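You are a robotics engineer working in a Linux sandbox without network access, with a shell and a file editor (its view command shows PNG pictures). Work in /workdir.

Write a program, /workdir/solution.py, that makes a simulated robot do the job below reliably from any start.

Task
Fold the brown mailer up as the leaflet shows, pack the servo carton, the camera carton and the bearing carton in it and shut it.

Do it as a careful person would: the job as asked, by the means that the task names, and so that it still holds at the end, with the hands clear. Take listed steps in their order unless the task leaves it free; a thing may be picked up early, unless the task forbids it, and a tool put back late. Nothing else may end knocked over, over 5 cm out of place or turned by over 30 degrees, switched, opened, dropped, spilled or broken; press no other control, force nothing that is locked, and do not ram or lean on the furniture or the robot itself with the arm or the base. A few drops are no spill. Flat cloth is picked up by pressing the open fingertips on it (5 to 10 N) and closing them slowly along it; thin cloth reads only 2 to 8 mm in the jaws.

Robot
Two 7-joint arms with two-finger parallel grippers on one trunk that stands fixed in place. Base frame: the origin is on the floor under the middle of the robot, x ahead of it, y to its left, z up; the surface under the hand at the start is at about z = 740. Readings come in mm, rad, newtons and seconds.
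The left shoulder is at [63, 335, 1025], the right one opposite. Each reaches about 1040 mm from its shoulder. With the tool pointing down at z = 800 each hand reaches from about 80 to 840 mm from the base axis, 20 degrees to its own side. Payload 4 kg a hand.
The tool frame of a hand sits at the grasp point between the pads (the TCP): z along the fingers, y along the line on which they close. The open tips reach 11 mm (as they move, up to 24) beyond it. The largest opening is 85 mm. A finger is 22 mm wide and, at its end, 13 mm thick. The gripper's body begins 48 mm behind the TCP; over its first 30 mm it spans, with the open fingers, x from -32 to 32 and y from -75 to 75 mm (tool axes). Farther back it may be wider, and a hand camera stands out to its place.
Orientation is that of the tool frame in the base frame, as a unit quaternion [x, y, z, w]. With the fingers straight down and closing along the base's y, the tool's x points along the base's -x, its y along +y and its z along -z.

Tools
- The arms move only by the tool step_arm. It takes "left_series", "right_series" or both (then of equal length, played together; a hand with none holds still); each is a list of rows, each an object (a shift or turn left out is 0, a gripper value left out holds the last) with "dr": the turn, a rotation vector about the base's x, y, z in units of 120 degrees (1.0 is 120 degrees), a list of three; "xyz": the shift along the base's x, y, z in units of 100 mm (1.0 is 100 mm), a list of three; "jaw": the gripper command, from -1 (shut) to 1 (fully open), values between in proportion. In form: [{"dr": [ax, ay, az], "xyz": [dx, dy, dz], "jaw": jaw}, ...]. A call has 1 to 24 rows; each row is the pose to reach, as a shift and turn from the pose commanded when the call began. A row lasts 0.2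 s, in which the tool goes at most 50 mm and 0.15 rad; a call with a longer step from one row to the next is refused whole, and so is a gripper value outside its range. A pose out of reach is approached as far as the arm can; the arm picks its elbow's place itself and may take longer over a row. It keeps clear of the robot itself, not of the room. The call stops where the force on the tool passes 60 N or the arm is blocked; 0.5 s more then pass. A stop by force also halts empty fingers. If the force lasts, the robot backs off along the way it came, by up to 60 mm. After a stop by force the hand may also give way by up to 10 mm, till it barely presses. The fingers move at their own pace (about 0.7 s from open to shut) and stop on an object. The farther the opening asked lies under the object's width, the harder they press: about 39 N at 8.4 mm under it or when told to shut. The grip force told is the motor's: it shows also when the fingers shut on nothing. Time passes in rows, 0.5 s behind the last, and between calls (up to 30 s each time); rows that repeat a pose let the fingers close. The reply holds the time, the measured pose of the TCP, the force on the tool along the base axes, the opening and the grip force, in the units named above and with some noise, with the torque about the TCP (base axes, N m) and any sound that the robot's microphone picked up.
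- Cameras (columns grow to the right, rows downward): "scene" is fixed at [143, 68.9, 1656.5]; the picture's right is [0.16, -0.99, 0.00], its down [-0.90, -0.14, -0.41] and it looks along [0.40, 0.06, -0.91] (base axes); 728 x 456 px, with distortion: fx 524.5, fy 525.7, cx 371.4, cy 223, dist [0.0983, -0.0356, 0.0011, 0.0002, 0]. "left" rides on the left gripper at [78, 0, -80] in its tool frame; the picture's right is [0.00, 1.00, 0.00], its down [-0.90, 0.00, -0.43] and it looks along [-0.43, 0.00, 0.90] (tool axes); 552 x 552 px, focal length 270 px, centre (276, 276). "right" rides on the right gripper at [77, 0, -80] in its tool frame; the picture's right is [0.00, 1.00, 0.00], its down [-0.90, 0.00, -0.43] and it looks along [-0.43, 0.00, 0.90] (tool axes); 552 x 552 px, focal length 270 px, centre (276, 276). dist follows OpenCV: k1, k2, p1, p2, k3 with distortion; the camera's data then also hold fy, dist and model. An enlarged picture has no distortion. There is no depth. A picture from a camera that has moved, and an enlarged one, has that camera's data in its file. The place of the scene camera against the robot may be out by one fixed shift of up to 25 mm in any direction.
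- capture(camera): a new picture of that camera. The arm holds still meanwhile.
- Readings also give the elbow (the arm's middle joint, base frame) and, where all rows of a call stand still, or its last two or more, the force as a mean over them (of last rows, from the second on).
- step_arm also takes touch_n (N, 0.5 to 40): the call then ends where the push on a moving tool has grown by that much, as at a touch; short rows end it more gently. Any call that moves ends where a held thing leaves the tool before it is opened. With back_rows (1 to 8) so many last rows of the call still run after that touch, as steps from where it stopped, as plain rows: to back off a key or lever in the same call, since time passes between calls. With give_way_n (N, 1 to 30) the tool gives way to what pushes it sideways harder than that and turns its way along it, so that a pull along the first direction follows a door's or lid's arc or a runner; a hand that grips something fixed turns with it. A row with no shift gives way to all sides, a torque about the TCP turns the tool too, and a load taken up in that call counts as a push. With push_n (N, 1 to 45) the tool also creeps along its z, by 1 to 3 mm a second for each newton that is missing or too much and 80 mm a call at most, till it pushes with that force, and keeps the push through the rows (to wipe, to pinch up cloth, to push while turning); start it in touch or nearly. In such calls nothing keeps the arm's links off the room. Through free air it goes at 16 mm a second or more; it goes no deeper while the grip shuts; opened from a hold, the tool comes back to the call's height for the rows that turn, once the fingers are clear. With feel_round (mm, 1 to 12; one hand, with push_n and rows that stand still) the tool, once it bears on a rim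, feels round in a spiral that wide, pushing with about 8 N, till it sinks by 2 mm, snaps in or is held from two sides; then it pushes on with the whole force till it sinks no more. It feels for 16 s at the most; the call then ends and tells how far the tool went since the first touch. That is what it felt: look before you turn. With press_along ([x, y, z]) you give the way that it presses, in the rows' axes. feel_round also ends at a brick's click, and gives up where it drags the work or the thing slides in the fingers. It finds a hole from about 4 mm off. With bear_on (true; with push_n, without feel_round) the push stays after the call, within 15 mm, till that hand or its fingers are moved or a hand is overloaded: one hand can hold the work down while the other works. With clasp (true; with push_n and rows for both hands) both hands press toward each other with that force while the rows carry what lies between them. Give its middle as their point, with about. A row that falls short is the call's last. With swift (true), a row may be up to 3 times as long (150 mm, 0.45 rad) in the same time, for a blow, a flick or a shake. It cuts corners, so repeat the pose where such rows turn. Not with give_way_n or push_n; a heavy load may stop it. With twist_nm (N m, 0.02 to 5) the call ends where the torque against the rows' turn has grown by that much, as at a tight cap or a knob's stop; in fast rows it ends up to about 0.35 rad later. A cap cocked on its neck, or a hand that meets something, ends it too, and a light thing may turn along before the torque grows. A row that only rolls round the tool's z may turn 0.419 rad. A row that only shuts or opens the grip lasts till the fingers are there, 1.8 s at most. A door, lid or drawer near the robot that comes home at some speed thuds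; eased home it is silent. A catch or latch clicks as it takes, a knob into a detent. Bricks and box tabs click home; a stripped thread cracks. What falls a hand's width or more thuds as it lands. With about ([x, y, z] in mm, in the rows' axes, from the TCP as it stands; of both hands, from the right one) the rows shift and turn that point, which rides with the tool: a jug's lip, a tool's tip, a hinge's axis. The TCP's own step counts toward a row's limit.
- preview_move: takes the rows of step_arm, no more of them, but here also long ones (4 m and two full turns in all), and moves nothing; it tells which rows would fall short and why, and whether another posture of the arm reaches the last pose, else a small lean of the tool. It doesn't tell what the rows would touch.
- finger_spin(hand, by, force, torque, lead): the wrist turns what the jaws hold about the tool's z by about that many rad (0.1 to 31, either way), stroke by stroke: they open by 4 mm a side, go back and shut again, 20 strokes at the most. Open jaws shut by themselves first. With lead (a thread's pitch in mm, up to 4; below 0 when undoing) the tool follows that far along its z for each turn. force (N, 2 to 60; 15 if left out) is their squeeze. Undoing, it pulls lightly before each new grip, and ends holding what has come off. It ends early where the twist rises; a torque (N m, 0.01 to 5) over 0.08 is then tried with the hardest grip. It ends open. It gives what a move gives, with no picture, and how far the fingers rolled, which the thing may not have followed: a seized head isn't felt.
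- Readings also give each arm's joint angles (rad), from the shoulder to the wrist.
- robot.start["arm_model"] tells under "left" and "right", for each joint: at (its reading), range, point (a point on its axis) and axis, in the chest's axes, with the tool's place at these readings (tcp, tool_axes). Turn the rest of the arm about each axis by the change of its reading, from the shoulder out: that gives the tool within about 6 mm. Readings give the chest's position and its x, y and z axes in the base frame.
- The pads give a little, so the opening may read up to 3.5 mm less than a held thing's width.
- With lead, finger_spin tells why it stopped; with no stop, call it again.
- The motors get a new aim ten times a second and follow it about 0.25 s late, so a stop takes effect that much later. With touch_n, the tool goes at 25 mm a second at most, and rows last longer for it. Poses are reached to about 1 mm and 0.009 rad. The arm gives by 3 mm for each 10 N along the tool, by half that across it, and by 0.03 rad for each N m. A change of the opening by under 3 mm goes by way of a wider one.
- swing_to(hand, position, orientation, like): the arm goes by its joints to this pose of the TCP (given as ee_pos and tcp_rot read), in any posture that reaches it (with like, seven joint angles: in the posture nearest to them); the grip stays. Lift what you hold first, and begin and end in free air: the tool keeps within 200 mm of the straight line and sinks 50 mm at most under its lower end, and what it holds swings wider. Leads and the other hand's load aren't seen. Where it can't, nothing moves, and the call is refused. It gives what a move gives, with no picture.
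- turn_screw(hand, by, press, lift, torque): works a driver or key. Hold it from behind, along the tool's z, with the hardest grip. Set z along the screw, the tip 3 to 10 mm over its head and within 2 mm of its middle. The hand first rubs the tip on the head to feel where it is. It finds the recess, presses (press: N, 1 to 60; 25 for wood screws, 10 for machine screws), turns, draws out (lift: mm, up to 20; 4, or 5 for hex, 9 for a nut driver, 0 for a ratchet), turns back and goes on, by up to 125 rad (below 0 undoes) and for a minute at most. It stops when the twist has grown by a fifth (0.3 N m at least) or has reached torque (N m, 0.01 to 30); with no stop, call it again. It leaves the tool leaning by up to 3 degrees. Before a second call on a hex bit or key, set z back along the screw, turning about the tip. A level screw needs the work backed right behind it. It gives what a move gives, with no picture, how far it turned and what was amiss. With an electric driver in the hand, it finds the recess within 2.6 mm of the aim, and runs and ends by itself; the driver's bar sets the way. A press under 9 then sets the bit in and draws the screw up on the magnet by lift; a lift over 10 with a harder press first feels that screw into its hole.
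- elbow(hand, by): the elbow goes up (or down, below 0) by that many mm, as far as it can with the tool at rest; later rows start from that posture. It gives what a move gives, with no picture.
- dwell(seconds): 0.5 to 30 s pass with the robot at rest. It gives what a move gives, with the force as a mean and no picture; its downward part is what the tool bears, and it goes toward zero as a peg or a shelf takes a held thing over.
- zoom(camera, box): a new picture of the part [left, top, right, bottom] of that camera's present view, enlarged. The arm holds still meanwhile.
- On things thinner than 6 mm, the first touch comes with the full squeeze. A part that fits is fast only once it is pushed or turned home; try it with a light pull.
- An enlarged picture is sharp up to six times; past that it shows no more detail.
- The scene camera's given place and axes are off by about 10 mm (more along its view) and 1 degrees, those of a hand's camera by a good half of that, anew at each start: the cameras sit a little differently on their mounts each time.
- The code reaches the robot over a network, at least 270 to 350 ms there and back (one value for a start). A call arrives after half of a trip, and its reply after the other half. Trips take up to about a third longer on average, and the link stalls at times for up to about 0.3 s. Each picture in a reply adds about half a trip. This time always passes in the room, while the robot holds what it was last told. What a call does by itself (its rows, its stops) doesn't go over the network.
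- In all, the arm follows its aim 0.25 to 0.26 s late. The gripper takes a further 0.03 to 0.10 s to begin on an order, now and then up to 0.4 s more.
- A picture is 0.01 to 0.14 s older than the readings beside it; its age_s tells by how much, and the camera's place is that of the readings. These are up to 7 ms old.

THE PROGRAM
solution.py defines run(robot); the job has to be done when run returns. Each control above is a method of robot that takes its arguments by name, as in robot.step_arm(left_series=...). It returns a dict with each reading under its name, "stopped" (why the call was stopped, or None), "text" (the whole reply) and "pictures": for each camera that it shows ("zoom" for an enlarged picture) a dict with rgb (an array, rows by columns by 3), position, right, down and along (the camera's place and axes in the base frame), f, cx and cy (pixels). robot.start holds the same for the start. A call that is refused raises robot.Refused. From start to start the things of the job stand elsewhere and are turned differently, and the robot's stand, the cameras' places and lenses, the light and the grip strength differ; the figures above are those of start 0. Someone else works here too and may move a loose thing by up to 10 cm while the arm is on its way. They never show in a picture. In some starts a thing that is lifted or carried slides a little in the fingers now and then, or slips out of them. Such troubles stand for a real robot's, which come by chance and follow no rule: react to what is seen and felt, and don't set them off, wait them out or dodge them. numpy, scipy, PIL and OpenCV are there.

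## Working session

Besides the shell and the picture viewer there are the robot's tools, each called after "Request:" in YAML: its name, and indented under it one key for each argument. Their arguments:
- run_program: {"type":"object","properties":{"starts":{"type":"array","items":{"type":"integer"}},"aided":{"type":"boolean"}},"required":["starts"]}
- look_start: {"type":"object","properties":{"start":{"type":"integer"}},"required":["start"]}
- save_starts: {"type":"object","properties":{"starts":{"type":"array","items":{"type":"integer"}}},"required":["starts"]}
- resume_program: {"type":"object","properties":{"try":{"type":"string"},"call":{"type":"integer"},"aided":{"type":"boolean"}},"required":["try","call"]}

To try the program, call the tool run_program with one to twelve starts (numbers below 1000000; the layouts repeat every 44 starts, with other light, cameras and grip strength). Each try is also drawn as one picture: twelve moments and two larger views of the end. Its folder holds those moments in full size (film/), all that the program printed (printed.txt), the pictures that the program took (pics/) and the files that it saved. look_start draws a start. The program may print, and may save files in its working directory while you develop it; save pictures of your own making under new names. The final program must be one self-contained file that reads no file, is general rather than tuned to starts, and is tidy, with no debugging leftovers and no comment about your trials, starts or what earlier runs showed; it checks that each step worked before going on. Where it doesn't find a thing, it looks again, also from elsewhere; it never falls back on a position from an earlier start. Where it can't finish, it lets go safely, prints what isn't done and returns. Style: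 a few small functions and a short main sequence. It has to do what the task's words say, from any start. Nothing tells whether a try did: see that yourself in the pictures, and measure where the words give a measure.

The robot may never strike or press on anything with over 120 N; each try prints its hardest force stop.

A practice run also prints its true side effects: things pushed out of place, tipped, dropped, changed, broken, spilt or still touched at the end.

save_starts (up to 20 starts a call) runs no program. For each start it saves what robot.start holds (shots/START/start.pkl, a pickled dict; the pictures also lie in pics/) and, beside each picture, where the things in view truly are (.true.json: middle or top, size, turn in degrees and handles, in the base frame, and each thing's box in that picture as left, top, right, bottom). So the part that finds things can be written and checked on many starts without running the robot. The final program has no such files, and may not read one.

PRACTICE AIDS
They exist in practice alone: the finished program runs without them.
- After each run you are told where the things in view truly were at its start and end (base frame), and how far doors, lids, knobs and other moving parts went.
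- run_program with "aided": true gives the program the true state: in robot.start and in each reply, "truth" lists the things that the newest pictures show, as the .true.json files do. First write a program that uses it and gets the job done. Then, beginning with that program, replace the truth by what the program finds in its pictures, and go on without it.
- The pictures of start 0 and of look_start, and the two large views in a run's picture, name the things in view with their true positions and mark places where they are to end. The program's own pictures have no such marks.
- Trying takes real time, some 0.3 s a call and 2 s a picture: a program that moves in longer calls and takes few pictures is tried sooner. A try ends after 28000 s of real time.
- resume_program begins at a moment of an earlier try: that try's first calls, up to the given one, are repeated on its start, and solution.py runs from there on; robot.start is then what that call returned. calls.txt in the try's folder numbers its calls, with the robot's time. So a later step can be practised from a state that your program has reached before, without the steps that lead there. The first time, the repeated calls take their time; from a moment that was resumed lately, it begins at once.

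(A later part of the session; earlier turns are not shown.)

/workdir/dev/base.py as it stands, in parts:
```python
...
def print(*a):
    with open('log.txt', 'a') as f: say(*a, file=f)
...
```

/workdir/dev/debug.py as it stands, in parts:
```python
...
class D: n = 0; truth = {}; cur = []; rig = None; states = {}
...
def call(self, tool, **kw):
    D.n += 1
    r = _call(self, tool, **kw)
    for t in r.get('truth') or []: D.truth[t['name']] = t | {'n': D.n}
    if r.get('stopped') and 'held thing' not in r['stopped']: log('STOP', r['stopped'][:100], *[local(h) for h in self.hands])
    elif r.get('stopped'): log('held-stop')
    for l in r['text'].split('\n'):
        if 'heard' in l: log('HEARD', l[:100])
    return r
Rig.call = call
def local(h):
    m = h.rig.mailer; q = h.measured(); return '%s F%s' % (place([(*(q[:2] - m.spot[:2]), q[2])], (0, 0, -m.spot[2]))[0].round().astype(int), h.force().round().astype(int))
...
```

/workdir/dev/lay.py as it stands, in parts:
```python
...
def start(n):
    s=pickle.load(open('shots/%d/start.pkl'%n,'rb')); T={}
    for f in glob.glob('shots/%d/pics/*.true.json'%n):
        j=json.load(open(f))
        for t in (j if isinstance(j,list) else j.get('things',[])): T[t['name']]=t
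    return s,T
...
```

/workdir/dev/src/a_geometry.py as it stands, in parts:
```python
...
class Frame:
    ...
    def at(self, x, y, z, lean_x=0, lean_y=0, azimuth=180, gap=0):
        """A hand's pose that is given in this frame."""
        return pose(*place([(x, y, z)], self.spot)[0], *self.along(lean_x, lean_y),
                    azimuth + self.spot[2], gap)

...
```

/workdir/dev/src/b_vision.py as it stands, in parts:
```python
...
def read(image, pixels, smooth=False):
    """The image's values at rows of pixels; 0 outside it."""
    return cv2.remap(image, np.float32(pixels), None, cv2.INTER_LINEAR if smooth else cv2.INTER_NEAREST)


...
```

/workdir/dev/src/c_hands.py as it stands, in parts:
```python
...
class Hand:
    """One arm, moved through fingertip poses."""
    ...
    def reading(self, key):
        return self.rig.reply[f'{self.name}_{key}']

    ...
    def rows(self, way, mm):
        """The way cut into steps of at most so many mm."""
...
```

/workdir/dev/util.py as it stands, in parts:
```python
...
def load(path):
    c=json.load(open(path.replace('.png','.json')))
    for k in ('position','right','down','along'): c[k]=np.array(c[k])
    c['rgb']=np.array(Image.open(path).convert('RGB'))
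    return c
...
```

```bash
cd /workdir; cat dev/src/b_vision.py; cat dev/lg; cat dev/ov.py; ls runs | tail -20
```

```text
# ---------------------------------------------------------------- seeing

CARD, MAT = 1, -1


class Camera:
    """What is learnt about a camera: the shift and turn of its mount, the shift of its arm's
    readings, and its colour cast."""
    DOUBT = [4, 4, 8, .5, .5, .5, 1.5, 1.5, 1.5]

    def __init__(self):
        self.error, self.cast = np.zeros(9), 0.0


class View:
    """A picture, with its pixels sorted into brown card, blue mat and all else."""

    def __init__(self, picture, camera):
        self.picture, self.camera = picture, camera
        self.axes = np.array([picture['right'], picture['down'], picture['along']])
        self.rgb = cv2.GaussianBlur(np.float32(picture['rgb']), (0, 0), .7) + 4
        self.warmth = self.rgb[..., 0] - self.rgb[..., 2]
        self.sort_pixels()

    def sort_pixels(self):
        red, green, blue = np.moveaxis(np.log(self.rgb), 2, 0)
        self.tint, self.greenness = red - blue - self.camera.cast, green - (red + blue) / 2
        plain = (abs(self.greenness - .04) < .12) & (self.rgb.max(2) > 30)
        warm = self.tint > np.where(self.rgb[..., 0] > 250, .1, .2)
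        self.kind = np.float32(CARD * (plain & warm & (self.tint < 1.2))
                               + MAT * (plain & (self.tint < -.1) & (self.tint > -.8)))

    def local(self, points):
        mount, twist, arm = self.camera.error.reshape(3, 3)
        return (points + (TABLE + arm - self.picture['position'])) @ (turn(twist) @ self.axes).T + mount

    def project(self, points):
        picture, local = self.picture, self.local(points)
        x, y = np.moveaxis(local[..., :2] / np.maximum(local[..., 2:], 10), -1, 0)
        if 'dist' in picture:
            k1, k2, p1, p2, k3 = picture['dist']
            r2 = np.minimum(x * x + y * y, 1.5)
            gain = 1 + r2 * (k1 + r2 * (k2 + r2 * k3))
            x, y = (x * gain + 2 * p1 * x * y + p2 * (r2 + 2 * x * x),
                    y * gain + 2 * p2 * x * y + p1 * (r2 + 2 * y * y))
        return np.stack([picture['cx'] + picture['f'] * x,
                         picture['cy'] + picture.get('fy', picture['f']) * y], -1) - .5

    def cover(self, outlines):
        """The pixels that these outlines fill."""
        mask = np.zeros(self.kind.shape, np.uint8)
        for outline in outlines:
            cv2.fillPoly(mask, [np.int32(self.project(outline) * 16)], 1, shift=4)
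        return mask


def read(image, pixels, smooth=False):
    """The image's values at rows of pixels; 0 outside it."""
    return cv2.remap(image, np.float32(pixels), None, cv2.INTER_LINEAR if smooth else cv2.INTER_NEAREST)


def search(views, mailer, spots):
    """Of these places, the one where most of the mailer's edges have card inside and mat outside."""
    inner, outer, scores = mailer.rim(-10)[::6], mailer.rim(14)[::6], []
    for some in np.array_split(spots, len(spots) // 4000 + 1):
        pairs = [read(view.kind, view.project(place(inner, some)))
                 - read(view.kind, view.project(place(outer, some))) for view in views]
        scores.append((np.hstack(pairs) == CARD - MAT).sum(1))
    return spots[np.hstack(scores).argmax()]


def match_edges(view, mailer, reach):
    """Looks for the step from card to mat near each point of the mailer's expected silhouette.
    Gives the points found, the way out at each, where the step lies that way and how sure it is,
    and the share of the points in sight that were found."""
    points, beside, above = (place(mailer.rim(*by), mailer.spot) for by in ((0, 0), (1, 0), (0, 1)))
    pixels = view.project(points)
    tangent = view.project(points + np.cross(above - points, beside - points)) - pixels
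    way = tangent[:, ::-1] * (1, -1) / (np.linalg.norm(tangent, axis=1, keepdims=True) + 1e-9)
    mask = np.float32(view.cover(mailer.outlines()))
    way *= np.diff(read(mask, pixels[:, None] + vec(3, -3)[:, None] * way[:, None]))
    line = pixels[:, None] + np.arange(-reach - 3, reach + 4)[:, None] * way[:, None]
    kind, warmth = (np.lib.stride_tricks.sliding_window_view(values, 7, 1)
                    for values in (read(view.kind, line), read(view.warmth, line, True)))
    step = (kind[..., 0] == CARD) & (kind[..., 6] == MAT)
    strength = step * (warmth[..., :3].sum(2) - warmth[..., 4:].sum(2))
    best = (strength * np.exp(-np.linspace(-1, 1, 2 * reach + 1) ** 2 / 2)).argmax(1)
    found = np.flatnonzero(strength.max(1) > 40)
    profile = warmth[found, best[found]]
    card_share = ((profile - profile[:, 6:]) / (profile[:, :1] - profile[:, 6:])).clip(0, 1)
    thickness = abs(((view.project(above) - pixels) * way).sum(1))[found]
    offset = best[found] - reach - 3.5 + card_share.sum(1) - thickness
    noise = np.hypot(.5, .5 * view.picture['f'] / view.local(points[found])[:, 2])
    in_sight = way.any(1) & (kind[:, reach, [0, 6]] != 0).all(1)
    return found, way[found], (pixels[found] * way[found]).sum(1) + offset, noise, in_sight.sum()


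def fit(views, mailer, cameras=(), reaches=(14, 14, 8, 8, 4, 3, 3)):
    """Moves and bends the mailer, and corrects these cameras, till its edges match the views.
    Gives the share of the visible edges that match, and how far off its place may be."""
    def put(values):
        mailer.spot = values[:3]
        mailer.angles = dict(zip(CREASES, values[3:]))
        for camera, error in zip(cameras, values[3 + len(CREASES):].reshape(-1, 9)):
            camera.error = error

    def misses(values):
        put(values)
        points = place(mailer.rim(), mailer.spot)
        return np.hstack([((view.project(points[found]) * way).sum(1) - seen) / noise
                          for view, (found, way, seen, noise, _) in zip(views, matches)])

    values = expected = np.hstack([mailer.spot, [mailer.angles[name] for name in CREASES],
                                   *[camera.error for camera in cameras]])
    doubt = np.hstack([5, 5, 2, [mailer.doubt[name] for name in CREASES], Camera.DOUBT * len(cameras)])
    for reach in reaches:
        matches = [match_edges(view, mailer, reach) for view in views]
        miss = misses(values)
        slopes = np.stack([(misses(values + .01 * unit) - miss) / .01 for unit in np.eye(len(values))], 1)
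        weighted = slopes.T / (1 + (3 * miss / reach) ** 2)
        spread = np.linalg.inv(weighted @ slopes + np.diag(doubt ** -2))
        values = values - spread @ (weighted @ miss + (values - expected) / doubt ** 2)
        put(values)
    matched = (abs(miss) < 2.5).sum() / max(sum(match[4] for match in matches), 30)
    return matched, np.sqrt(np.diag(spread)[:3] @ (1, 1, 4))


def likeliest_angle(views, mailer, crease, usual):
    """The angle of this crease at which the mailer covers the most card and the least mat."""
    def overlap(angle):
        outlines = Mailer(*mailer.spot, mailer.angles | {crease: angle}).outlines()
        return sum((view.kind * view.cover(outlines)).sum() for view in views) - 5 * abs(angle - usual)
    return max(range(usual % 5, usual + 35, 5), key=overlap)


def learn_casts(views, mailer):
    """Sets each camera's colour cast from the tints of the blank and of the mat around it."""
    inner, outer = (place(mailer.rim(out), mailer.spot) for out in (-10, 14))
    for camera in {view.camera for view in views}:
        tints = np.hstack([read(view.tint, view.project(np.stack([inner, outer])))
                           for view in views if view.camera is camera])
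        card, mat = tints[:, (tints[0] > .1) & (tints[1] < .1) & (tints[1] != 0)]
        if len(mat) > 30:
            camera.cast += (np.median(card) + 2 * np.median(mat)) / 3
    for view in views:
        view.sort_pixels()


# ---------------------------------------------------------------- the table and the cartons

CELL = 5
MAP_X, MAP_Y = np.arange(100, 950, CELL), np.arange(-450, 700, CELL)
MAP = grid(MAP_X, MAP_Y, [0]).reshape(len(MAP_X), len(MAP_Y), 3)
CARTONS = {'camera': (46, 46, 16), 'bearing': (50, 36, 16), 'servo': (56, 42, 21)}


def cells(points):
    return (points[..., 1::-1] - (MAP_Y[0], MAP_X[0])) / CELL


def patches(outlines):
    """The map's cells under these outlines."""
    mask = np.zeros(MAP.shape[:2], np.uint8)
    for outline in outlines:
        cv2.fillPoly(mask, [np.int32(cells(outline).round())], 1)
    return mask


def filled(mask, size):
    """The mask with its holes and bays of less than so many cells filled."""
    return cv2.morphologyEx(np.uint8(mask), cv2.MORPH_CLOSE, np.ones((size, size), np.uint8))


def depth_in(mask):
    """How far each cell lies inside the mask; below 0 outside it."""
    inside, outside = (cv2.distanceTransform(np.uint8(part), cv2.DIST_L2, 5) for part in (mask > 0, mask == 0))
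    return (inside - outside) * CELL


def distance_to(spot):
    return np.linalg.norm(MAP[..., :2] - spot[:2], axis=2)


def mat_seen(views, mailer):
    """The cells where the mat is bare or lies under the mailer, and the mat's front edge."""
    square = np.ones((5, 5), np.uint8)
    bare = np.max([cv2.morphologyEx(np.uint8(read(view.kind, view.project(MAP)) == MAT), cv2.MORPH_OPEN, square)
                   for view in views], 0)
    _, parts = cv2.connectedComponents(filled(bare | patches(mailer.outlines()), 5))
    mat = parts == parts.flat[distance_to(mailer.spot).argmin()]
    front = MAP_X[((mat & bare).sum(1) > 30).argmax()]
    return mat & (MAP[..., 0] >= front), front


def carton_pixels(view, mailer, name):
    """1 where the view shows this carton's colour, 0.5 for white, -1 for the mat, the mailer and
    the other cartons, and a little less than 0 for all else."""
    tint, greenness, red = view.tint, view.greenness, view.rgb[..., 0]
    on_mailer = (cv2.dilate(view.cover(mailer.outlines()), np.ones((5, 5))) > 0) & (view.kind == CARD)
    bright = red > min(1.3 * np.median(red[view.kind == MAT]), 250)
    colours = {'camera': (greenness > .14) & (tint < -.15),
               'bearing': (abs(greenness - .15) < .3) & (tint > np.where(bright, .25, .7)) & ~on_mailer,
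               'servo': (greenness < -.14) & (tint < .1)}
    other = (view.kind == MAT) | on_mailer | np.any(list(colours.values()), 0)
    return np.float32(np.select([view.rgb.max(2) < 35, colours[name], other, bright], [-.01, 1, -1, .5], -.1))


def carton_corners(name):
    length, width, height = CARTONS[name]
    return grid((-length / 2, length / 2), (-width / 2, width / 2), (0, height))


def find_carton(views, mailer, name, within):
    """The place of a carton whose middle lies in these cells of the map, or None."""
    images = [carton_pixels(view, mailer, name) for view in views]
    tops = np.array([read(image, view.project(MAP + (0, 0, CARTONS[name][2])))
                     for view, image in zip(views, images)])
    seen = np.maximum((tops != 0).sum(0), 1)
    colour, ground = (np.float32((tops == value).sum(0) / seen) for value in (1, -1))
    middle, large = (cv2.boxFilter(3 * colour - .5 * ground, -1, (n, n), normalize=False) for n in (15, 23))
    island = (cv2.blur(colour, (7, 7)) - (large - middle) / 304 - .4) * within
    if island.max() < .15:
        return None

    def overlap(spot):
        total = 0
        for view, image in zip(views, images):
            corners = view.project(place(carton_corners(name), spot)) * 2
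            (left, top), (right, bottom) = np.int32(corners.min(0) - 2), np.int32(corners.max(0) + 3)
            if max(right - left, bottom - top) < 600:
                mask = np.zeros((bottom - top, right - left), np.uint8)
                cv2.fillConvexPoly(mask, cv2.convexHull(np.int32((corners - (left, top)) * 16)), 1, shift=4)
                part = cv2.warpAffine(image, np.float32([[2, 0, -left], [0, 2, -top]]), mask.shape[::-1])
                total += (part * mask).sum()
        return total

    spot = MAP.reshape(-1, 3)[island.argmax()]
    spot = max(spot + grid((-8, 0, 8), (-8, 0, 8), range(0, 180, 15)), key=overlap)
    for size in (4, 3, 2, 1.5, 1, .5):
        spot = max(spot + size * grid((0, -1, 1), (0, -1, 1), (0, -1.5, 1.5)), key=overlap)
    return Frame(*spot)


#!/bin/bash
# lg RUNPREFIX [regex]
for d in $(ls -d /workdir/runs/$1* | sort -V); do echo "== $(basename $d)"; cut -c1-${W:-190} $d/log.txt | grep -E "${2:-.}"; done; date +%H:%M
import sys,time,pickle,glob,os,json,zlib
exec(''.join(open(f).read() for f in sorted(glob.glob('dev/src/[abcd]_*.py'))))
from PIL import Image
np.set_printoptions(precision=1,suppress=True,linewidth=200)
def rundir(r): return glob.glob('runs/'+r.replace('_','_start')+('' if '_' in r else '*'))[0]
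def load_state(r,k):
    n,s=pickle.loads(zlib.decompress(open(rundir(r)+'/state%02d.pk'%k,'rb').read())); cams={}
    for name,(e,c) in s['cams'].items(): cams[name]=Camera(); cams[name].error,cams[name].cast=e,c
    m=Mailer(*s['m'][0],s['m'][1]); m.doubt=s['m'][2]; return n,cams,m,s
def load_view(r,n,cams):
    caps=[int(l.split()[0]) for l in open(rundir(r)+'/calls.txt') if l.split()[-1] in('capture','zoom')]; fs=sorted(f for f in glob.glob(rundir(r)+'/pics/*.png') if '/000_' not in f); fs=dict(zip(caps[::-1],fs[::-1]))
    f=fs[n]; p=json.load(open(f[:-4]+'.json')); p['rgb']=np.array(Image.open(f).convert('RGB'))
    for k in ('position','right','down','along'): p[k]=np.array(p[k])
    return View(p,cams[f.split('_')[-1][:-4]])
def draw(v,m,reach=4,dim=True):
    im=np.array(v.picture['rgb']).copy(); k=v.kind
    if dim: im[k==0]=im[k==0]//2+np.uint8([0,30,0])
    f,way,seen,noise,n=match_edges(v,m,reach); px=v.project(place(m.rim(),m.spot))
    for p in px:
        if abs(p).max()<2000: cv2.circle(im,(int(round(p[0])),int(round(p[1]))),0,(255,255,255),-1)
    for p in px[f]: cv2.circle(im,(int(round(p[0])),int(round(p[1]))),1,(255,0,0),-1)
    return im
def sheet(ims,cols=3):
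    ims=[np.pad(i,((0,552-i.shape[0]),(0,0),(0,0)))[:,(i.shape[1]-552)//2:][:,:552] for i in ims]; ims+=[ims[0]*0]*(-len(ims)%cols)
    Image.fromarray(np.vstack([np.hstack(ims[k:k+cols]) for k in range(0,len(ims),cols)])).save('dev/s.png')
if __name__=='__main__':
    r=sys.argv[1]; ims=[]
    for a in sys.argv[2:]:
        n,k=map(int,a.split(':')); _,cams,m,s=load_state(r,k); v=load_view(r,n,cams); ims.append(draw(v,m))
    sheet(ims)
047_start21
048_start21
049_start21
050_start21
051_start0
051_start11
051_start23
051_start37
051_start4
051_start6
052_start23
052_start4
053_start0
053_start21
054_start0
054_start11
054_start23
054_start29
054_start4
054_start43
```

```bash
cd /workdir; cat runs/054_start0/log.txt | cut -c1-220 | tail -60; ls runs/054_start0 runs/054_start0/film
```

```text
#154   fit 1 m 0.90 d 0.4 [433.7 193.9  15.8] err [ 0.7 -0.1 -0.2] 
#159   fit 1 m 0.96 d 0.3 [434.4 193.1  16. ] err [ 1.4 -0.9 -0. ] 
#171   fit 1 m 1.16 d 0.5 [436.4 196.   15.6] err [ 1.4 -0.   0.6] 
#171  confirm back 78 | Fr 88/88 Ba 78/78 Li 12/12 Tu -4/-3 RFE -9/-0
#173 held-stop
#174 STEP 6 move_to sides_place t=408 15:24:55
#177   fit 1 m 1.07 d 0.6 [435.1 195.6  15.4] err [ 0.1 -0.4  0.4] 
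#184   fit 1 m 1.13 d 0.6 [488.5 192.    8.1] err [0.5 0.  0.1] 
#184 STEP 7 fold_ear left back t=426 15:25:10
#187   fit 1 m 0.90 d 0.2 [488.7 191.8   8.2] err [ 0.7 -0.2  0.2] 
#194   fit 1 m 0.94 d 0.2 [489.2 192.1   8.2] err [ 0.2 -0.9  0.2] 
#202   fit 1 m 1.01 d 0.2 [489.6 193.    8.3] err [ 0.6 -1.   0.3] 
#202  confirm left back ear 88 | Fr 88/88 Ba 69/70 Li 12/11 LBE 87/88 RFE -9/-0
#202 STEP 8 fold_ear left front t=474 15:25:51
#204   fit 1 m 0.84 d 0.3 [489.6 193.    8.2] err [ 0.6 -1.   0.2] 
#212   fit 1 m 0.86 d 0.3 [490.3 193.1   7.8] err [ 0.3 -0.9 -0.2] 
#212  confirm left front ear 88 | Fr 81/72 Ba 69/69 Li 12/11 LFE 88/88 LBE 87/88 RFE -9/-1
#212 STEP 9 fold_ear right back t=499 15:26:18
#218   fit 1 m 1.11 d 0.2 [489.6 192.9   8. ] err [ 0.6 -0.1 -0. ] 
#223   fit 1 m 0.87 d 0.4 [489.9 192.6   8. ] err [ 0.9 -0.4  0. ] 
#231   fit 1 m 0.68 d 0.4 [489.9 192.5   8. ] err [-0.1 -0.5  0. ] 
#231  confirm right back ear 88 | Fr 81/81 Ba 71/71 Li 11/12 LFE 88/93 LBE 87/91 RFE -9/-1 RBE 88/88
#231 STEP 10 fold_ear right front t=549 15:27:02
#233   fit 1 m 0.76 d 0.3 [490.8 192.5   7.9] err [ 0.8 -0.5 -0.1] 
#241   fit 1 m 0.84 d 0.2 [490.6 192.4   8. ] err [ 0.6 -0.6  0. ] 
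#241  confirm right front ear 88 | Fr 81/80 Ba 71/72 Li 11/12 LFE 88/95 LBE 87/91 RFE 86/88 RBE 88/88
#241 STEP 11 square_walls right t=574 15:27:29
#243   fit 1 m 1.02 d 1.0 [490.5 195.5   7.8] err [ 0.5  2.5 -0.2] 
#253   fit 1 m 1.03 d 0.2 [490.6 191.7   8. ] err [ 0.6 -1.3 -0. ] 
#253  confirm back 79 | Fr 89/81 Ba 78/79 Li 9/10 LFE 88/92 LBE 87/89 LW 0/5 RFE 86/88 RBE 88/88
#253 STEP 12 raise_side right t=595 15:27:54
#255   fit 1 m 1.02 d 0.6 [490.4 191.8   7.9] err [ 0.4 -0.2 -0.1] 
#264   fit 1 m 0.95 d 0.7 [490.4 192.4   7.8] err [ 0.4 -0.6 -0.2] 
#264  confirm right inner 26 | Fr 89/81 Ba 78/79 Li 9/10 LFE 88/92 LBE 87/89 RFE 86/88 RBE 88/88 RI 25/26
#266   fit 1 m 1.43 d 0.4 [490.8 192.1   7.9] err [ 0.8 -0.9 -0.1] 
#276   fit 1 m 1.02 d 0.3 [490.3 190.9   7.6] err [ 0.3 -2.1  0.6] 
#276  confirm right outer 42 | Fr 88/81 Ba 78/79 Li 9/11 LFE 88/92 LBE 87/89 RFE 86/88 RBE 88/88 RO 42/42 RI 27/29
#276 STEP 13 raise_side left t=641 15:28:46
#280   fit 1 m 1.34 d 0.3 [490.3 192.    7.6] err [ 0.3 -1.   0.6] 
#285   fit 1 m 1.02 d 0.6 [490.7 192.9   7.6] err [ 0.7 -0.1 -0.4] 
#294   fit 1 m 1.03 d 0.8 [491.9 192.3   7.9] err [ 0.9 -0.7 -0.1] 
#294  confirm left inner 25 | Fr 88/85 Ba 78/78 Li 9/9 LFE 88/92 LBE 87/88 LI 26/25 RFE 86/88 RBE 88/91 RO 41/42
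#296   fit 1 m 1.47 d 0.4 [491.1 192.3   7.9] err [ 0.1 -1.7 -0.1] 
#306   fit 1 m 0.96 d 0.4 [492.5 193.8   7.7] err [ 0.5 -1.2 -0.3] 
#306  confirm left outer 43 | Fr 88/81 Ba 77/78 Li 9/8 LFE 88/92 LBE 87/88 LO 44/43 LI 23/25 RFE 86/88 RBE 88/91 RO 41/42 RI 27/29
#306 STEP 14 lock_side left t=700 15:29:48
#310   fit 1 m 0.89 d 0.5 [492.8 193.9   7.9] err [ 0.8 -1.1 -0.1] 
#329 HEARD heard: click
#334   fit 1 m 1.06 d 0.3 [495.  194.7   6.9] err [ 1.  -0.3 -0.1] 
#334  confirm left outer 89 | Fr 88/80 Ba 82/83 Li 9/8 LFE 89/92 LBE 90/88 LO 90/89 LR 81/86 LI 98/94 RFE 86/88 RBE 88/93 RO 41/41 RI 27/29
#334 STEP 15 lock_side right t=768 15:31:03
#339 FAILED the left hand falls short of its aim [-11  69 133] F[0 1 0] [ -20 -218  138] F[0 1 0] [ -32.   96. -131.  107.  -99. -117.  175.] [ -0.  47. -55.  84.  33.  61. 131.]
#350   fit 1 m 0.05 d 4.8 [494.2 187.6   6.8] err [-52.8  -4.4   4.8] 
#352   fit 3 m 0.42 d 0.5 [604.9 189.8   2.6] err [57.9 -2.2  0.6] 
#352 FAILED the mailer is not seen [ -4  14 129] F[1 0 1] [ -18 -220  139] F[0 0 0] [-38.  52. -77. 104.  46.  58. 121.] [  1.  46. -52.  84.  31.  61. 132.]
#363   fit 1 m 0.02 d 5.2 [494.6 189.3   6.1] err [-52.4  -2.7   4.1] 
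#365   fit 3 m 0.44 d 0.5 [605.1 190.8   2.6] err [58.1 -1.2  0.6] 
#365 FAILED the mailer is not seen [ -2  17 133] F[0 0 0] [ -17 -221  139] F[0 0 0] [-39.  52. -77. 103.  46.  58. 123.] [  1.  47. -52.  84.  31.  61. 132.]
#366 angles Fr 88/80 Li 10/8 Tu -1/-4 LO 90/89 RFE 86/88 RW 4/2 RO 40/41 RI 27/29
#366 END t=838 15:31:53
runs/054_start0:
calls.txt
film
film.png
log.txt
pics
printed.txt
solution.py
state01.pk
state02.pk
state03.pk
state04.pk
state05.pk
state06.pk
state07.pk
state08.pk
state09.pk
state10.pk
state11.pk
state12.pk
state13.pk
state14.pk
state15.pk

runs/054_start0/film:
00_0s.png
01_48s.png
02_94s.png
03_156s.png
04_220s.png
05_297s.png
06_397s.png
07_529s.png
08_642s.png
09_741s.png
10_817s.png
11_843s.png
```

```bash
cd /workdir; sed -n '305,366p' runs/054_start0/calls.txt; cat runs/054_start0/printed.txt; ls runs/054_start0/pics | tail -20
```

```text
305 701.2 s capture
306 701.8 s capture
307 708.0 s step_arm
308 713.7 s step_arm
309 716.3 s step_arm
310 716.7 s capture
311 718.5 s step_arm
312 722.2 s step_arm
313 727.9 s step_arm
314 733.6 s step_arm
315 734.8 s step_arm
316 736.7 s step_arm
317 740.8 s step_arm
318 743.1 s step_arm
319 744.8 s step_arm
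320 746.5 s step_arm
321 748.2 s step_arm
322 749.9 s step_arm
323 751.7 s dwell
324 753.1 s step_arm
325 754.8 s step_arm
326 756.5 s step_arm
327 758.2 s step_arm
328 759.9 s step_arm
329 761.7 s dwell
330 765.6 s step_arm
331 768.3 s step_arm
332 768.7 s capture
333 769.5 s capture
334 770.0 s capture
335 771.7 s step_arm
336 775.4 s step_arm
337 781.1 s step_arm
338 784.8 s step_arm
339 785.9 s step_arm
340 787.5 s step_arm
341 789.2 s step_arm
342 790.2 s step_arm
343 803.1 s swing_to
344 804.7 s step_arm
345 806.4 s step_arm
346 807.9 s step_arm
347 810.0 s swing_to
348 812.5 s step_arm
349 815.0 s step_arm
350 815.3 s capture
351 816.2 s capture
352 816.7 s capture
353 820.4 s step_arm
354 821.8 s step_arm
355 823.1 s step_arm
356 825.5 s swing_to
357 827.2 s step_arm
358 828.6 s step_arm
359 829.9 s step_arm
360 832.0 s swing_to
361 835.4 s step_arm
362 838.0 s step_arm
363 838.4 s capture
364 839.2 s capture
365 839.8 s capture
366 842.2 s capture
raise_back: the tuck crease stands at 17 degrees
lock_side: the left hand falls short of its aim
lock_side: the mailer is not seen
lock_side: the mailer is not seen
debug stop
370_left.json
370_left.png
371_right.json
371_right.png
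372_scene.json
372_scene.png
389_left.json
389_left.png
390_right.json
390_right.png
391_scene.json
391_scene.png
402_left.json
402_left.png
403_right.json
403_right.png
404_scene.json
404_scene.png
405_scene.json
405_scene.png
```

View /workdir/runs/054_start0/film.png

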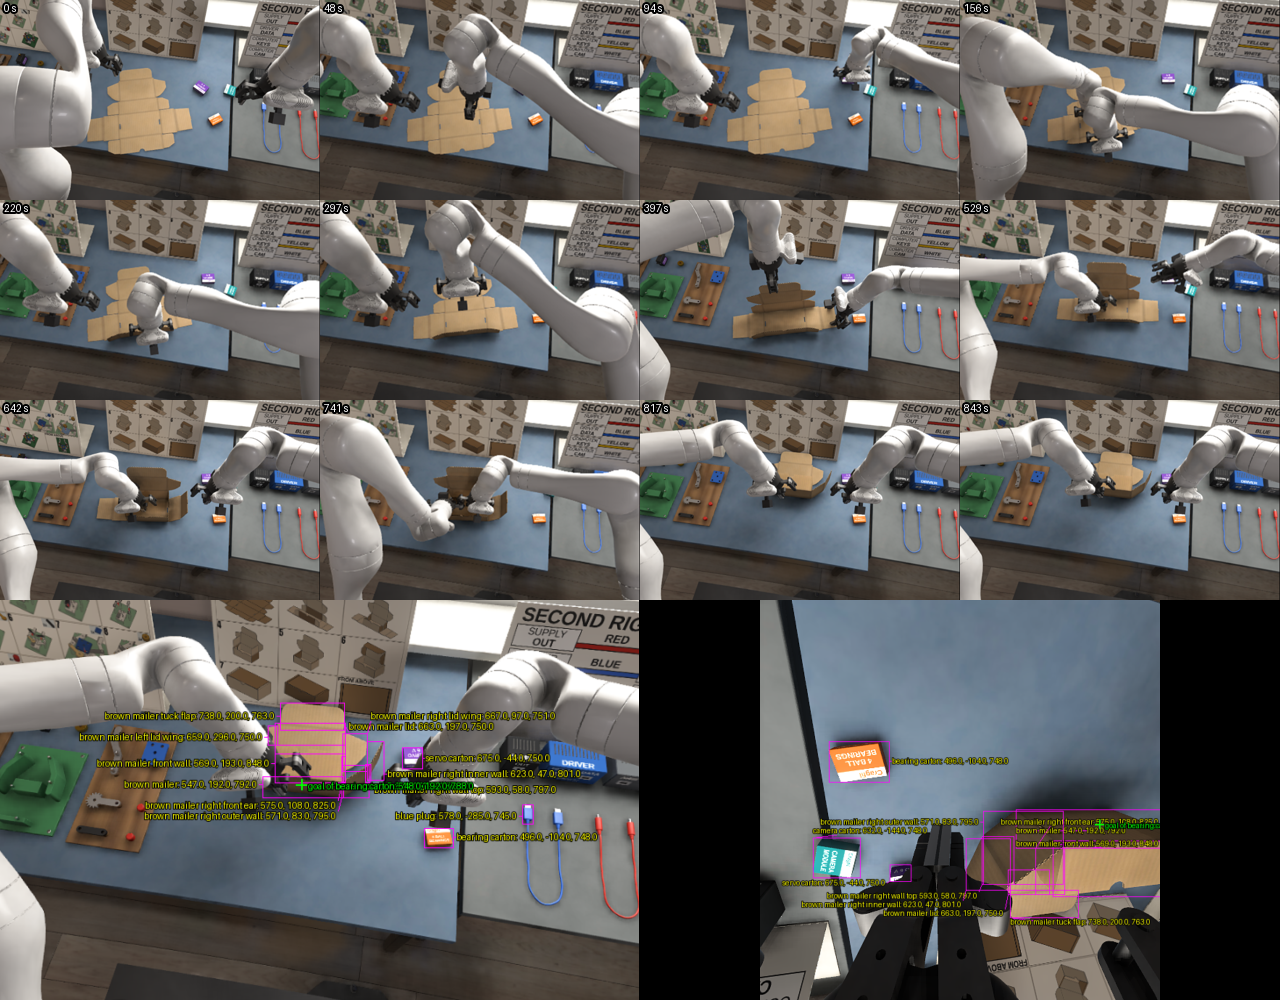

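```bash
cd /workdir; python3 - <<'E'
s=open('dev/debug.py').read()
s=s.replace("""    for l in r['text'].split('\\n'):
        if 'heard'""","""    if 'left_ee_pos' in r and tool != 'capture':
        with open('joints.txt', 'a') as f: print('#%d' % D.n, tool[:5], *['%s %s e%d' % (local(h), np.degrees(h.reading('joint angles')).round().astype(int), h.reading('elbow')[2] - 1025) for h in self.hands], sep=' | ', file=f)
    for l in r['text'].split('\\n'):
        if 'heard'""")
open('dev/debug.py','w').write(s)
E
cat > dev/x_short.py <<'E'

_play = Hand.play
def play(self, rows, **o):
    if o or len(rows) < 8: return _play(self, rows, **o)
    for k in range(0, len(rows), 6):
        why = _play(self, rows[k:k + 6])
        if why: return why
Hand.play = play
E
dev/mk 14:15 from=054_start0 extra=dev/x_short.py; python3 - <<'E'
import pickle
s=pickle.load(open('/workdir/shots/0/start.pkl','rb'))
import json; print(json.dumps(s['arm_model']['left'],default=lambda a:a.tolist()))
E
```

```text
resume 054_start0 call 306
1398 lines 15:37
{"at": [0.56776, 0.4585, 0.87912, 1.58877, -0.36495, 1.26624, -2.77123], "range": [[-3.05433, 3.05433], [-2.19911, 2.19911], [-3.05433, 3.05433], [0.03491, 2.53073], [-3.05433, 3.05433], [-2.04204, 2.04204], [-3.05433, 3.05433]], "point": [[60.0, 330.0, -128.4], [62.9, 334.5, 0.0], [144.8, 289.8, 188.6], [224.9, 234.0, 375.1], [411.8, 300.3, 310.7], [506.1, 336.7, 279.1], [506.4, 336.7, 111.7]], "axis": [[0.0, 0.0, -1.0], [0.5377, 0.8431, 0.0], [0.3732, -0.238, 0.8967], [-0.2392, 0.9092, 0.3409], [0.8895, 0.346, -0.2985], [-0.3624, 0.932, 0.0004], [0.0013, 0.0009, -1.0]], "slides": [false, false, false, false, false, false, false], "tcp": [506.6, 336.9, -30.4], "tool_axes": [[-1.0, -0.0004, -0.0013], [-0.0004, 1.0, 0.0009], [0.0013, 0.0009,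 -1.0]]}
```

Request:
resume_program:
  try: "054_start0"
  call: 306
  aided: true

```text
start 0: the program ran to its end; ended at 786 s after 50 calls; force stops 0; side effects: spares mailer is still touched; picture: runs/055_start0/film.png
truly, at the start (base frame, mm): brown mailer middle [421.0, 215.0, 741.0], turned -74.0 degrees; servo carton middle [624.0, -18.0, 750.0], turned 59.0 degrees; brown mailer inside top [425.0, 216.0, 742.0], turned -74.0 degrees; camera carton middle [632.0, -144.0, 748.0], turned -15.0 degrees; bearing carton middle [488.0, -90.0, 748.0], turned -54.0 degrees; brown mailer left back ear middle [468.0, 340.0, 741.0], turned to 0.0 degrees (shut 90.0, open 0.0); brown mailer left lid wing middle [549.0, 356.0, 741.0], turned to 0.0 degrees (shut 90.0, open 0.0); brown mailer back wall middle [499.0, 238.0, 741.0], turned to -0.0 degrees (shut 90.0, open 0.0); brown mailer lid middle [576.0, 260.0, 741.0], turned to -0.0 degrees (shut 90.0, open 0.0); brown mailer left outer wall middle [388.0, 328.0, 741.0], turned to -0.0 degrees (shut 90.0, open 0.0); brown mailer left wall top middle [379.0, 360.0, 741.0], turned to -0.0 degrees (shut 90.0, open 0.0); brown mailer left inner wall middle [370.0, 391.0, 741.0], turned to -0.0 degrees (shut 90.0, open 0.0); brown mailer tuck flap middle [650.0, 282.0, 741.0], turned to -0.0 degrees (shut 90.0, open 0.0); pin cap middle [460.0, 518.0, 752.0], turned 90.0 degrees; gear cover middle [588.0, 528.0, 756.0], turned -90.0 degrees; brown mailer left front ear middle [315.0, 295.0, 741.0], turned to -0.0 degrees (shut 90.0, open 0.0)
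truly, at the end (base frame, mm): brown mailer middle [496.0, 196.0, 741.0], turned -84.0 degrees; brown mailer inside top [500.0, 196.0, 742.0], turned -84.0 degrees; camera carton middle [632.0, -144.0, 748.0], turned -15.0 degrees; bearing carton middle [494.0, -104.0, 748.0], turned -77.0 degrees; brown mailer front wall middle [444.0, 191.0, 771.0], turned to 88.7 degrees (shut 90.0, open 0.0); brown mailer back wall middle [550.0, 201.0, 771.0], turned to 83.8 degrees (shut 90.0, open 0.0); brown mailer right front ear middle [475.0, 108.0, 770.0], turned to 87.5 degrees (shut 90.0, open 0.0); brown mailer right back ear middle [536.0, 114.0, 772.0], turned to 88.5 degrees (shut 90.0, open 0.0); brown mailer right outer wall middle [507.0, 86.0, 762.0], turned to 42.1 degrees (shut 90.0, open 0.0); brown mailer left inner wall middle [488.0, 276.0, 772.0], turned to 90.5 degrees (shut 90.0, open 0.0); brown mailer lid middle [549.0, 201.0, 851.0], turned to 11.9 degrees (shut 90.0, open 0.0); brown mailer left outer wall middle [487.0, 282.0, 772.0], turned to 89.5 degrees (shut 90.0, open 0.0); brown mailer left back ear middle [520.0, 283.0, 772.0], turned to 89.4 degrees (shut 90.0, open 0.0); brown mailer left wall top middle [488.0, 280.0, 802.0], turned to 88.8 degrees (shut 90.0, open 0.0); brown mailer right wall top middle [509.0, 62.0, 784.0], turned to 1.1 degrees (shut 90.0, open 0.0); brown mailer right inner wall middle [510.0, 50.0, 813.0], turned to 26.1 degrees (shut 90.0, open 0.0)
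truly, parts that move: brown mailer left back ear turns from 90 (shut) to 0 (open) degrees: 0 at the start, -0.7 to 144 on the way, 89.4 at the end; brown mailer left lid wing turns from 90 (shut) to 0 (open) degrees: 0 at the start, 0 to 0.1 on the way, 0.1 at the end; brown mailer back wall turns from 90 (shut) to 0 (open) degrees: -0 at the start, -0.1 to 84.2 on the way, 83.8 at the end; brown mailer lid turns from 90 (shut) to 0 (open) degrees: -0 at the start, -0.1 to 31.3 on the way, 11.9 at the end; brown mailer left outer wall turns from 90 (shut) to 0 (open) degrees: -0 at the start, -0 to 90.5 on the way, 89.5 at the end; brown mailer left wall top turns from 90 (shut) to 0 (open) degrees: -0 at the start, -2.8 to 90.7 on the way, 88.8 at the end; brown mailer left inner wall turns from 90 (shut) to 0 (open) degrees: -0 at the start, -0 to 128.4 on the way, 90.5 at the end; brown mailer tuck flap turns from 90 (shut) to 0 (open) degrees: -0 at the start, -44.6 to 88.4 on the way, -5.5 at the end
The mailer is folded, packed and shut.
```

```bash
cd /workdir; cut -d'|' -f1,3 runs/055_start0/joints.txt
```

```text
#307 | [-20 218 150] F[ 0  0 -1] [-68  63 -96 105  54  78 100] e194 
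#308 | [-17 218 151] F[1 0 0] [-70  57 -87 104  45  70  67] e235 
#309 | [-15 218 151] F[-1  0  0] [-71  51 -78 103  34  64  37] e267 
#310 | [-13 218 152] F[ 0 -1  0] [-70  46 -68 102  22  59   8] e299 
#311 | [-12 219 151] F[0 0 0] [-67  42 -57 101   9  58 -21] e316 
#312 | [-10 220 152] F[0 0 0] [-63  39 -46 100  -3  59 -50] e330 
#313 | [ -7 220 150] F[1 0 0] [-58  37 -34  99 -13  61 -82] e338 
#314 | [ -7 220 151] F[0 0 1] [ -53   37  -24   98  -22   65 -115] e337 
#315 | [ -7 222 150] F[-1  0  0] [ -49   37  -16   98  -27   68 -137] e337 
#317 | [ -7 222  53] F[ 0 -1  0] [ -49   49  -16   99  -27   58 -132] e277 
#318 | [ -7 148  80] F[0 0 0] [ -43   43  -19  106  -31   52 -136] e307 
#319 | [-7 97 95] F[-1  0  0] [ -38   41  -21  109  -35   49 -140] e319 
#320 | [-7 97 95] F[-1  0  0] [ -38   41  -21  109  -35   49 -139] e322 
#321 | [-7 83 91] F[-1  1  1] [ -37   41  -22  109  -35   47 -141] e317 
#322 | [-7 78 78] F[0 0 0] [ -37   43  -23  110  -36   44 -139] e307 
#323 | [-8 75 64] F[0 0 2] [ -34   43  -22  111  -36   41 -140] e309 
#324 | [-8 73 52] F[1 0 2] [ -26   40  -17  113  -34   36 -146] e321 
#325 | [-7 71 44] F[ 0 -1  0] [ -17   38  -11  113  -29   34 -155] e333 
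#326 | [-8 73 36] F[-1  3  3] [  -4   36   -1  112  -27   34 -162] e339 
#327 | [-7 79 31] F[-1  0  3] [  16   36   17  112  -28   36 -166] e338 
#328 | [-7 85 28] F[ 0 -2  4] [  29   39   32  111  -33   39 -163] e324 
#329 | [-7 85 28] F[ 0 -2  4] [  29   39   32  111  -33   39 -163] e324 
#330 | [-7 86 27] F[0 1 3] [  29   39   33  111  -33   39 -163] e323 
#331 | [34 81 32] F[-2 -1  2] [  -2   42  -24  139  -40  -44 -159] e316 
#332 | [35 82 24] F[-1  1  7] [  -2   44  -23  139  -39  -45 -159] e307 
#333 | [35 83 16] F[0 0 5] [  -3   46  -24  139  -38  -47 -159] e298 
#334 | [35 82 15] F[0 0 7] [  -3   46  -25  139  -38  -47 -159] e291 
#335 | [35 83 15] F[-1  1 13] [  -3   46  -24  139  -38  -47 -159] e294 
#336 | [35 83 14] F[-2  1 21] [  -3   46  -24  139  -38  -47 -159] e294 
#337 | [35 85 14] F[-2  1 21] [  -2   46  -24  138  -39  -46 -159] e295 
#338 | [35 84 13] F[ 0  5 18] [  -4   46  -25  139  -37  -46 -159] e297 
#339 | [35 84 13] F[ 0  4 18] [  -3   46  -25  139  -37  -46 -159] e295 
#340 | [35 83 13] F[-1  2 18] [  -3   46  -25  139  -37  -47 -159] e292 
#341 | [35 83 12] F[-1  2 23] [  -5   47  -27  139  -39  -48 -157] e288 
#342 | [35 85 12] F[ 0  2 23] [  -5   47  -27  139  -39  -48 -157] e290 
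#343 | [35 84 12] F[-1  5 23] [  -6   47  -27  139  -38  -48 -157] e288 
#344 | [35 84 11] F[-1  5 22] [  -6   47  -27  139  -38  -48 -158] e288 
#345 | [35 83 11] F[ 0  3 22] [  -6   47  -27  139  -38  -48 -157] e288 
#346 | [35 83 11] F[-1  1 26] [  -6   47  -27  139  -38  -48 -157] e288 
#347 | [35 83 11] F[-3  3 33] [  -6   47  -27  139  -38  -48 -157] e288 
#348 | [35 85 10] F[-2  3 32] [  -5   47  -27  138  -39  -47 -156] e287 
#349 | [35 83 10] F[-3  5 31] [  -6   47  -27  138  -38  -48 -157] e287 
#350 | [35 83 10] F[-3  4 31] [  -6   47  -27  138  -38  -48 -157] e287 
#351 | [-8 74 89] F[-1 -1  0] [ -18   36  -39  106 -151  -48  -43] e342 
#352 | [-16 171 141] F[0 0 0] [ -43   31  -48  106 -160  -53  -19] e363 
#353 | [-18 220 142] F[0 1 0] [ -56   34  -54  105 -159  -55  -12] e352 
```

```bash
cd /workdir; python3 - <<'E'
s=open('dev/debug.py').read()
s=s.replace("""        with open('joints.txt', 'a')""","""        with open('trace.pk', 'ab') as f: pickle.dump((D.n, tool, kw, {k: r[k] for k in r if k.startswith(('left_', 'right_', 'stopped'))}), f)
        with open('joints.txt', 'a')""")
open('dev/debug.py','w').write(s)
E
dev/mk 16: from=053_start21 fail=1
```

```text
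resume 053_start21 call 326
1391 lines 15:49
```

Request:
resume_program:
  try: "053_start21"
  call: 326
  aided: true

```text
start 21: the program ran to its end; ended at 798 s after 47 calls; force stops 1, the hardest at 60 N; side effects: camera carton is still touched; picture: runs/056_start21/film.png
truly, at the start (base frame, mm): brown mailer middle [456.0, 126.0, 741.0], turned -92.0 degrees; servo carton middle [515.0, -161.0, 750.0], turned 57.0 degrees; brown mailer inside top [460.0, 126.0, 742.0], turned -92.0 degrees; camera carton middle [593.0, -195.0, 748.0], turned -164.0 degrees; bearing carton middle [414.0, -190.0, 748.0], turned 55.0 degrees; brown mailer left back ear middle [539.0, 230.0, 741.0], turned to 0.0 degrees (shut 90.0, open 0.0); brown mailer back wall middle [538.0, 124.0, 741.0], turned to -0.0 degrees (shut 90.0, open 0.0); brown mailer left outer wall middle [459.0, 244.0, 741.0], turned to -0.0 degrees (shut 90.0, open 0.0); brown mailer left wall top middle [460.0, 277.0, 741.0], turned to -0.0 degrees (shut 90.0, open 0.0); brown mailer left lid wing middle [621.0, 221.0, 741.0], turned to 0.0 degrees (shut 90.0, open 0.0); brown mailer lid middle [618.0, 122.0, 741.0], turned to -0.0 degrees (shut 90.0, open 0.0); blue plug middle [578.0, -385.0, 745.0], turned -90.0 degrees; brown mailer left inner wall middle [461.0, 309.0, 741.0], turned to -0.0 degrees (shut 90.0, open 0.0); brown mailer left front ear middle [379.0, 235.0, 741.0], turned to -0.0 degrees (shut 90.0, open 0.0); blue lead middle [471.0, -415.0, 742.0]; brown mailer front wall middle [375.0, 128.0, 741.0], turned to 0.0 degrees (shut 90.0, open 0.0)
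truly, at the end (base frame, mm): brown mailer middle [484.0, 122.0, 741.0], turned -101.0 degrees; servo carton middle [515.0, -161.0, 750.0], turned 57.0 degrees; brown mailer inside top [487.0, 121.0, 743.0], turned -101.0 degrees; camera carton middle [452.0, 129.0, 829.0], turned -169.0 degrees; brown mailer front wall middle [405.0, 136.0, 751.0], turned to 19.4 degrees (shut 90.0, open 0.0); brown mailer left front ear middle [426.0, 241.0, 750.0], turned to -0.9 degrees (shut 90.0, open 0.0); brown mailer right front ear middle [387.0, 31.0, 751.0], turned to 0.2 degrees (shut 90.0, open 0.0); brown mailer back wall middle [564.0, 107.0, 741.0], turned to -0.0 degrees (shut 90.0, open 0.0); brown mailer left outer wall middle [505.0, 237.0, 741.0], turned to 0.0 degrees (shut 90.0, open 0.0); brown mailer right outer wall middle [462.0, 6.0, 741.0], turned to 0.0 degrees (shut 90.0, open 0.0); pin cap middle [395.0, 418.0, 752.0], turned 90.0 degrees; pin cap middle [460.0, 418.0, 752.0], turned 90.0 degrees; brown mailer left wall top middle [511.0, 270.0, 741.0], turned to 0.2 degrees (shut 90.0, open 0.0); brown mailer left back ear middle [582.0, 212.0, 741.0], turned to 0.2 degrees (shut 90.0, open 0.0); brown mailer right wall top middle [456.0, -26.0, 741.0], turned to -0.2 degrees (shut 90.0, open 0.0); brown mailer right back ear middle [543.0, 2.0, 741.0], turned to 0.3 degrees (shut 90.0, open 0.0)
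truly, parts that move: brown mailer left back ear turns from 90 (shut) to 0 (open) degrees: 0 at the start, 0 to 0.4 on the way, 0.2 at the end; brown mailer back wall turns from 90 (shut) to 0 (open) degrees: -0 at the start, -0 to 0.1 on the way, -0 at the end; brown mailer left outer wall turns from 90 (shut) to 0 (open) degrees: -0 at the start, -0 to 0.5 on the way, 0 at the end; brown mailer left wall top turns from 90 (shut) to 0 (open) degrees: -0 at the start, -0 to 0.2 on the way, 0.2 at the end; brown mailer left lid wing turns from 90 (shut) to 0 (open) degrees: 0 at the start, 0 to 0.1 on the way, 0.1 at the end; brown mailer lid turns from 90 (shut) to 0 (open) degrees: -0 at the start, -0.1 to -0 on the way, -0 at the end; brown mailer left inner wall turns from 90 (shut) to 0 (open) degrees: -0 at the start, -0 to -0 on the way, -0 at the end; brown mailer left front ear turns from 90 (shut) to 0 (open) degrees: -0 at the start, -1.1 to 0.4 on the way, -0.9 at the end
pack: the mailer is not seen
pack: the mailer is not seen
debug stop
```

```bash
cd /workdir; cat > dev/kin.py <<'E'
import pickle,numpy as np,re,cv2
from scipy.spatial.transform import Rotation as R
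np.set_printoptions(precision=1,suppress=True,linewidth=200)
AM=pickle.load(open('/workdir/shots/0/start.pkl','rb'))['arm_model']
def rod(v): return cv2.Rodrigues(np.asarray(v,float))[0]
class Arm:
    def __init__(s,name):
        m=AM[name]; s.at=np.array(m['at']); s.rng=np.array(m['range']); s.p=np.array(m['point'])+(0,0,1025); s.a=np.array(m['axis']); s.a/=np.linalg.norm(s.a,axis=1)[:,None]
        s.tcp=np.array(m['tcp'])+(0,0,1025); s.T=R.from_matrix(np.array(m['tool_axes']).T).as_matrix()
    def fk(s,q):
        Q=np.eye(3); t=np.zeros(3); P=[];A=[]
        for i in range(7):
            P.append(Q@s.p[i]+t); A.append(Q@s.a[i]); r=rod(s.a[i]*(q[i]-s.at[i]))
            t=t+Q@(s.p[i]-r@s.p[i]); Q=Q@r
        return Q@s.tcp+t,Q@s.T,np.array(P),np.array(A)
    def jac(s,q):
        x,T,P,A=s.fk(q); return x,T,np.vstack([np.cross(A,x-P).T/1000,A.T])
    def step(s,q,x1,T1,W=np.ones(7),lam=1e-4,it=3):
        for _ in range(it):
            x,T,J=s.jac(q); e=np.r_[(x1-x)/1000,cv2.Rodrigues(T1@T.T)[0].ravel()]
            q=q+W*(J.T@np.linalg.solve((J*W)@J.T+lam*np.eye(6),e))
        return q
    def line(s,q,x1,T1,n=12,**k):
        x0,T0,_,_=s.fk(q); v=cv2.Rodrigues(T1@T0.T)[0].ravel()
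        for u in np.linspace(0,1,n+1)[1:]: q=s.step(q,x0+u*(x1-x0),rod(v*u)@T0,**k)
        return q
if __name__=='__main__':
    a=Arm('left'); qs=[np.radians([float(v) for v in re.findall(r'\[([^\]]*)\]',l.split('|')[2])[2].split()]) for l in open('runs/055_start0/joints.txt')]
    for q0,q1 in zip(qs,qs[1:]):
        if abs(q1-q0).max()<.05: continue
        x,T,_,_=a.fk(q1); q=a.line(q0,x,T); print(np.degrees(q1).round(),np.degrees(q-q1).round())
E
python3 dev/kin.py
```

```text
[-70.  57. -87. 104.  45.  70.  67.] [-0.  0. -0. -0.  0.  0. -0.]
[-71.  51. -78. 103.  34.  64.  37.] [-0.  0. -0. -0.  0.  0. -0.]
[-70.  46. -68. 102.  22.  59.   8.] [ 0. -0.  0.  0. -0. -0.  0.]
[-67.  42. -57. 101.   9.  58. -21.] [ 0. -0.  0.  0. -0. -0.  0.]
[-63.  39. -46. 100.  -3.  59. -50.] [-0.  0. -0. -0.  0. -0. -0.]
[-58.  37. -34.  99. -13.  61. -82.] [-0.  0. -0. -0.  0. -0. -0.]
[ -53.   37.  -24.   98.  -22.   65. -115.] [ 0. -0.  0.  0. -0.  0.  0.]
[ -49.   37.  -16.   98.  -27.   68. -137.] [-1.  0. -1. -0.  1. -0. -0.]
[ -49.   49.  -16.   99.  -27.   58. -132.] [ 0. -0.  1.  0. -0.  0.  0.]
[ -43.   43.  -19.  106.  -31.   52. -136.] [-0.  0. -0. -0.  0. -0. -0.]
[ -38.   41.  -21.  109.  -35.   49. -140.] [-0.  0. -0. -0.  0. -0. -0.]
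[ -37.   43.  -23.  110.  -36.   44. -139.] [ 0. -0.  0.  0. -0.  0.  0.]
[ -34.   43.  -22.  111.  -36.   41. -140.] [-0.  0. -0. -0.  0. -0. -0.]
[ -26.   40.  -17.  113.  -34.   36. -146.] [-0.  0. -1. -0.  1. -0. -1.]
[ -17.   38.  -11.  113.  -29.   34. -155.] [ 0. -0.  0.  0. -0.  0.  0.]
[  -4.   36.   -1.  112.  -27.   34. -162.] [-2.  0. -3. -0.  3. -1. -3.]
[  16.   36.   17.  112.  -28.   36. -166.] [-6. -1. -9. -0.  9. -2. -8.]
[  29.   39.   32.  111.  -33.   39. -163.] [ -7.  -2. -10.  -0.  10.  -3.  -9.]
[  -2.   42.  -24.  139.  -40.  -44. -159.] [ 6. -2.  8.  0.  5.  3. -7.]
[ -18.   36.  -39.  106. -151.  -48.  -43.] [ -7.   5. -12.  -0.  10.  -5.  -9.]
[ -43.   31.  -48.  106. -160.  -53.  -19.] [-0.  0. -1. -0.  0. -0. -0.]
[ -56.   34.  -54.  105. -159.  -55.  -12.] [ 2. -2.  4.  0. -3.  1.  3.]
```

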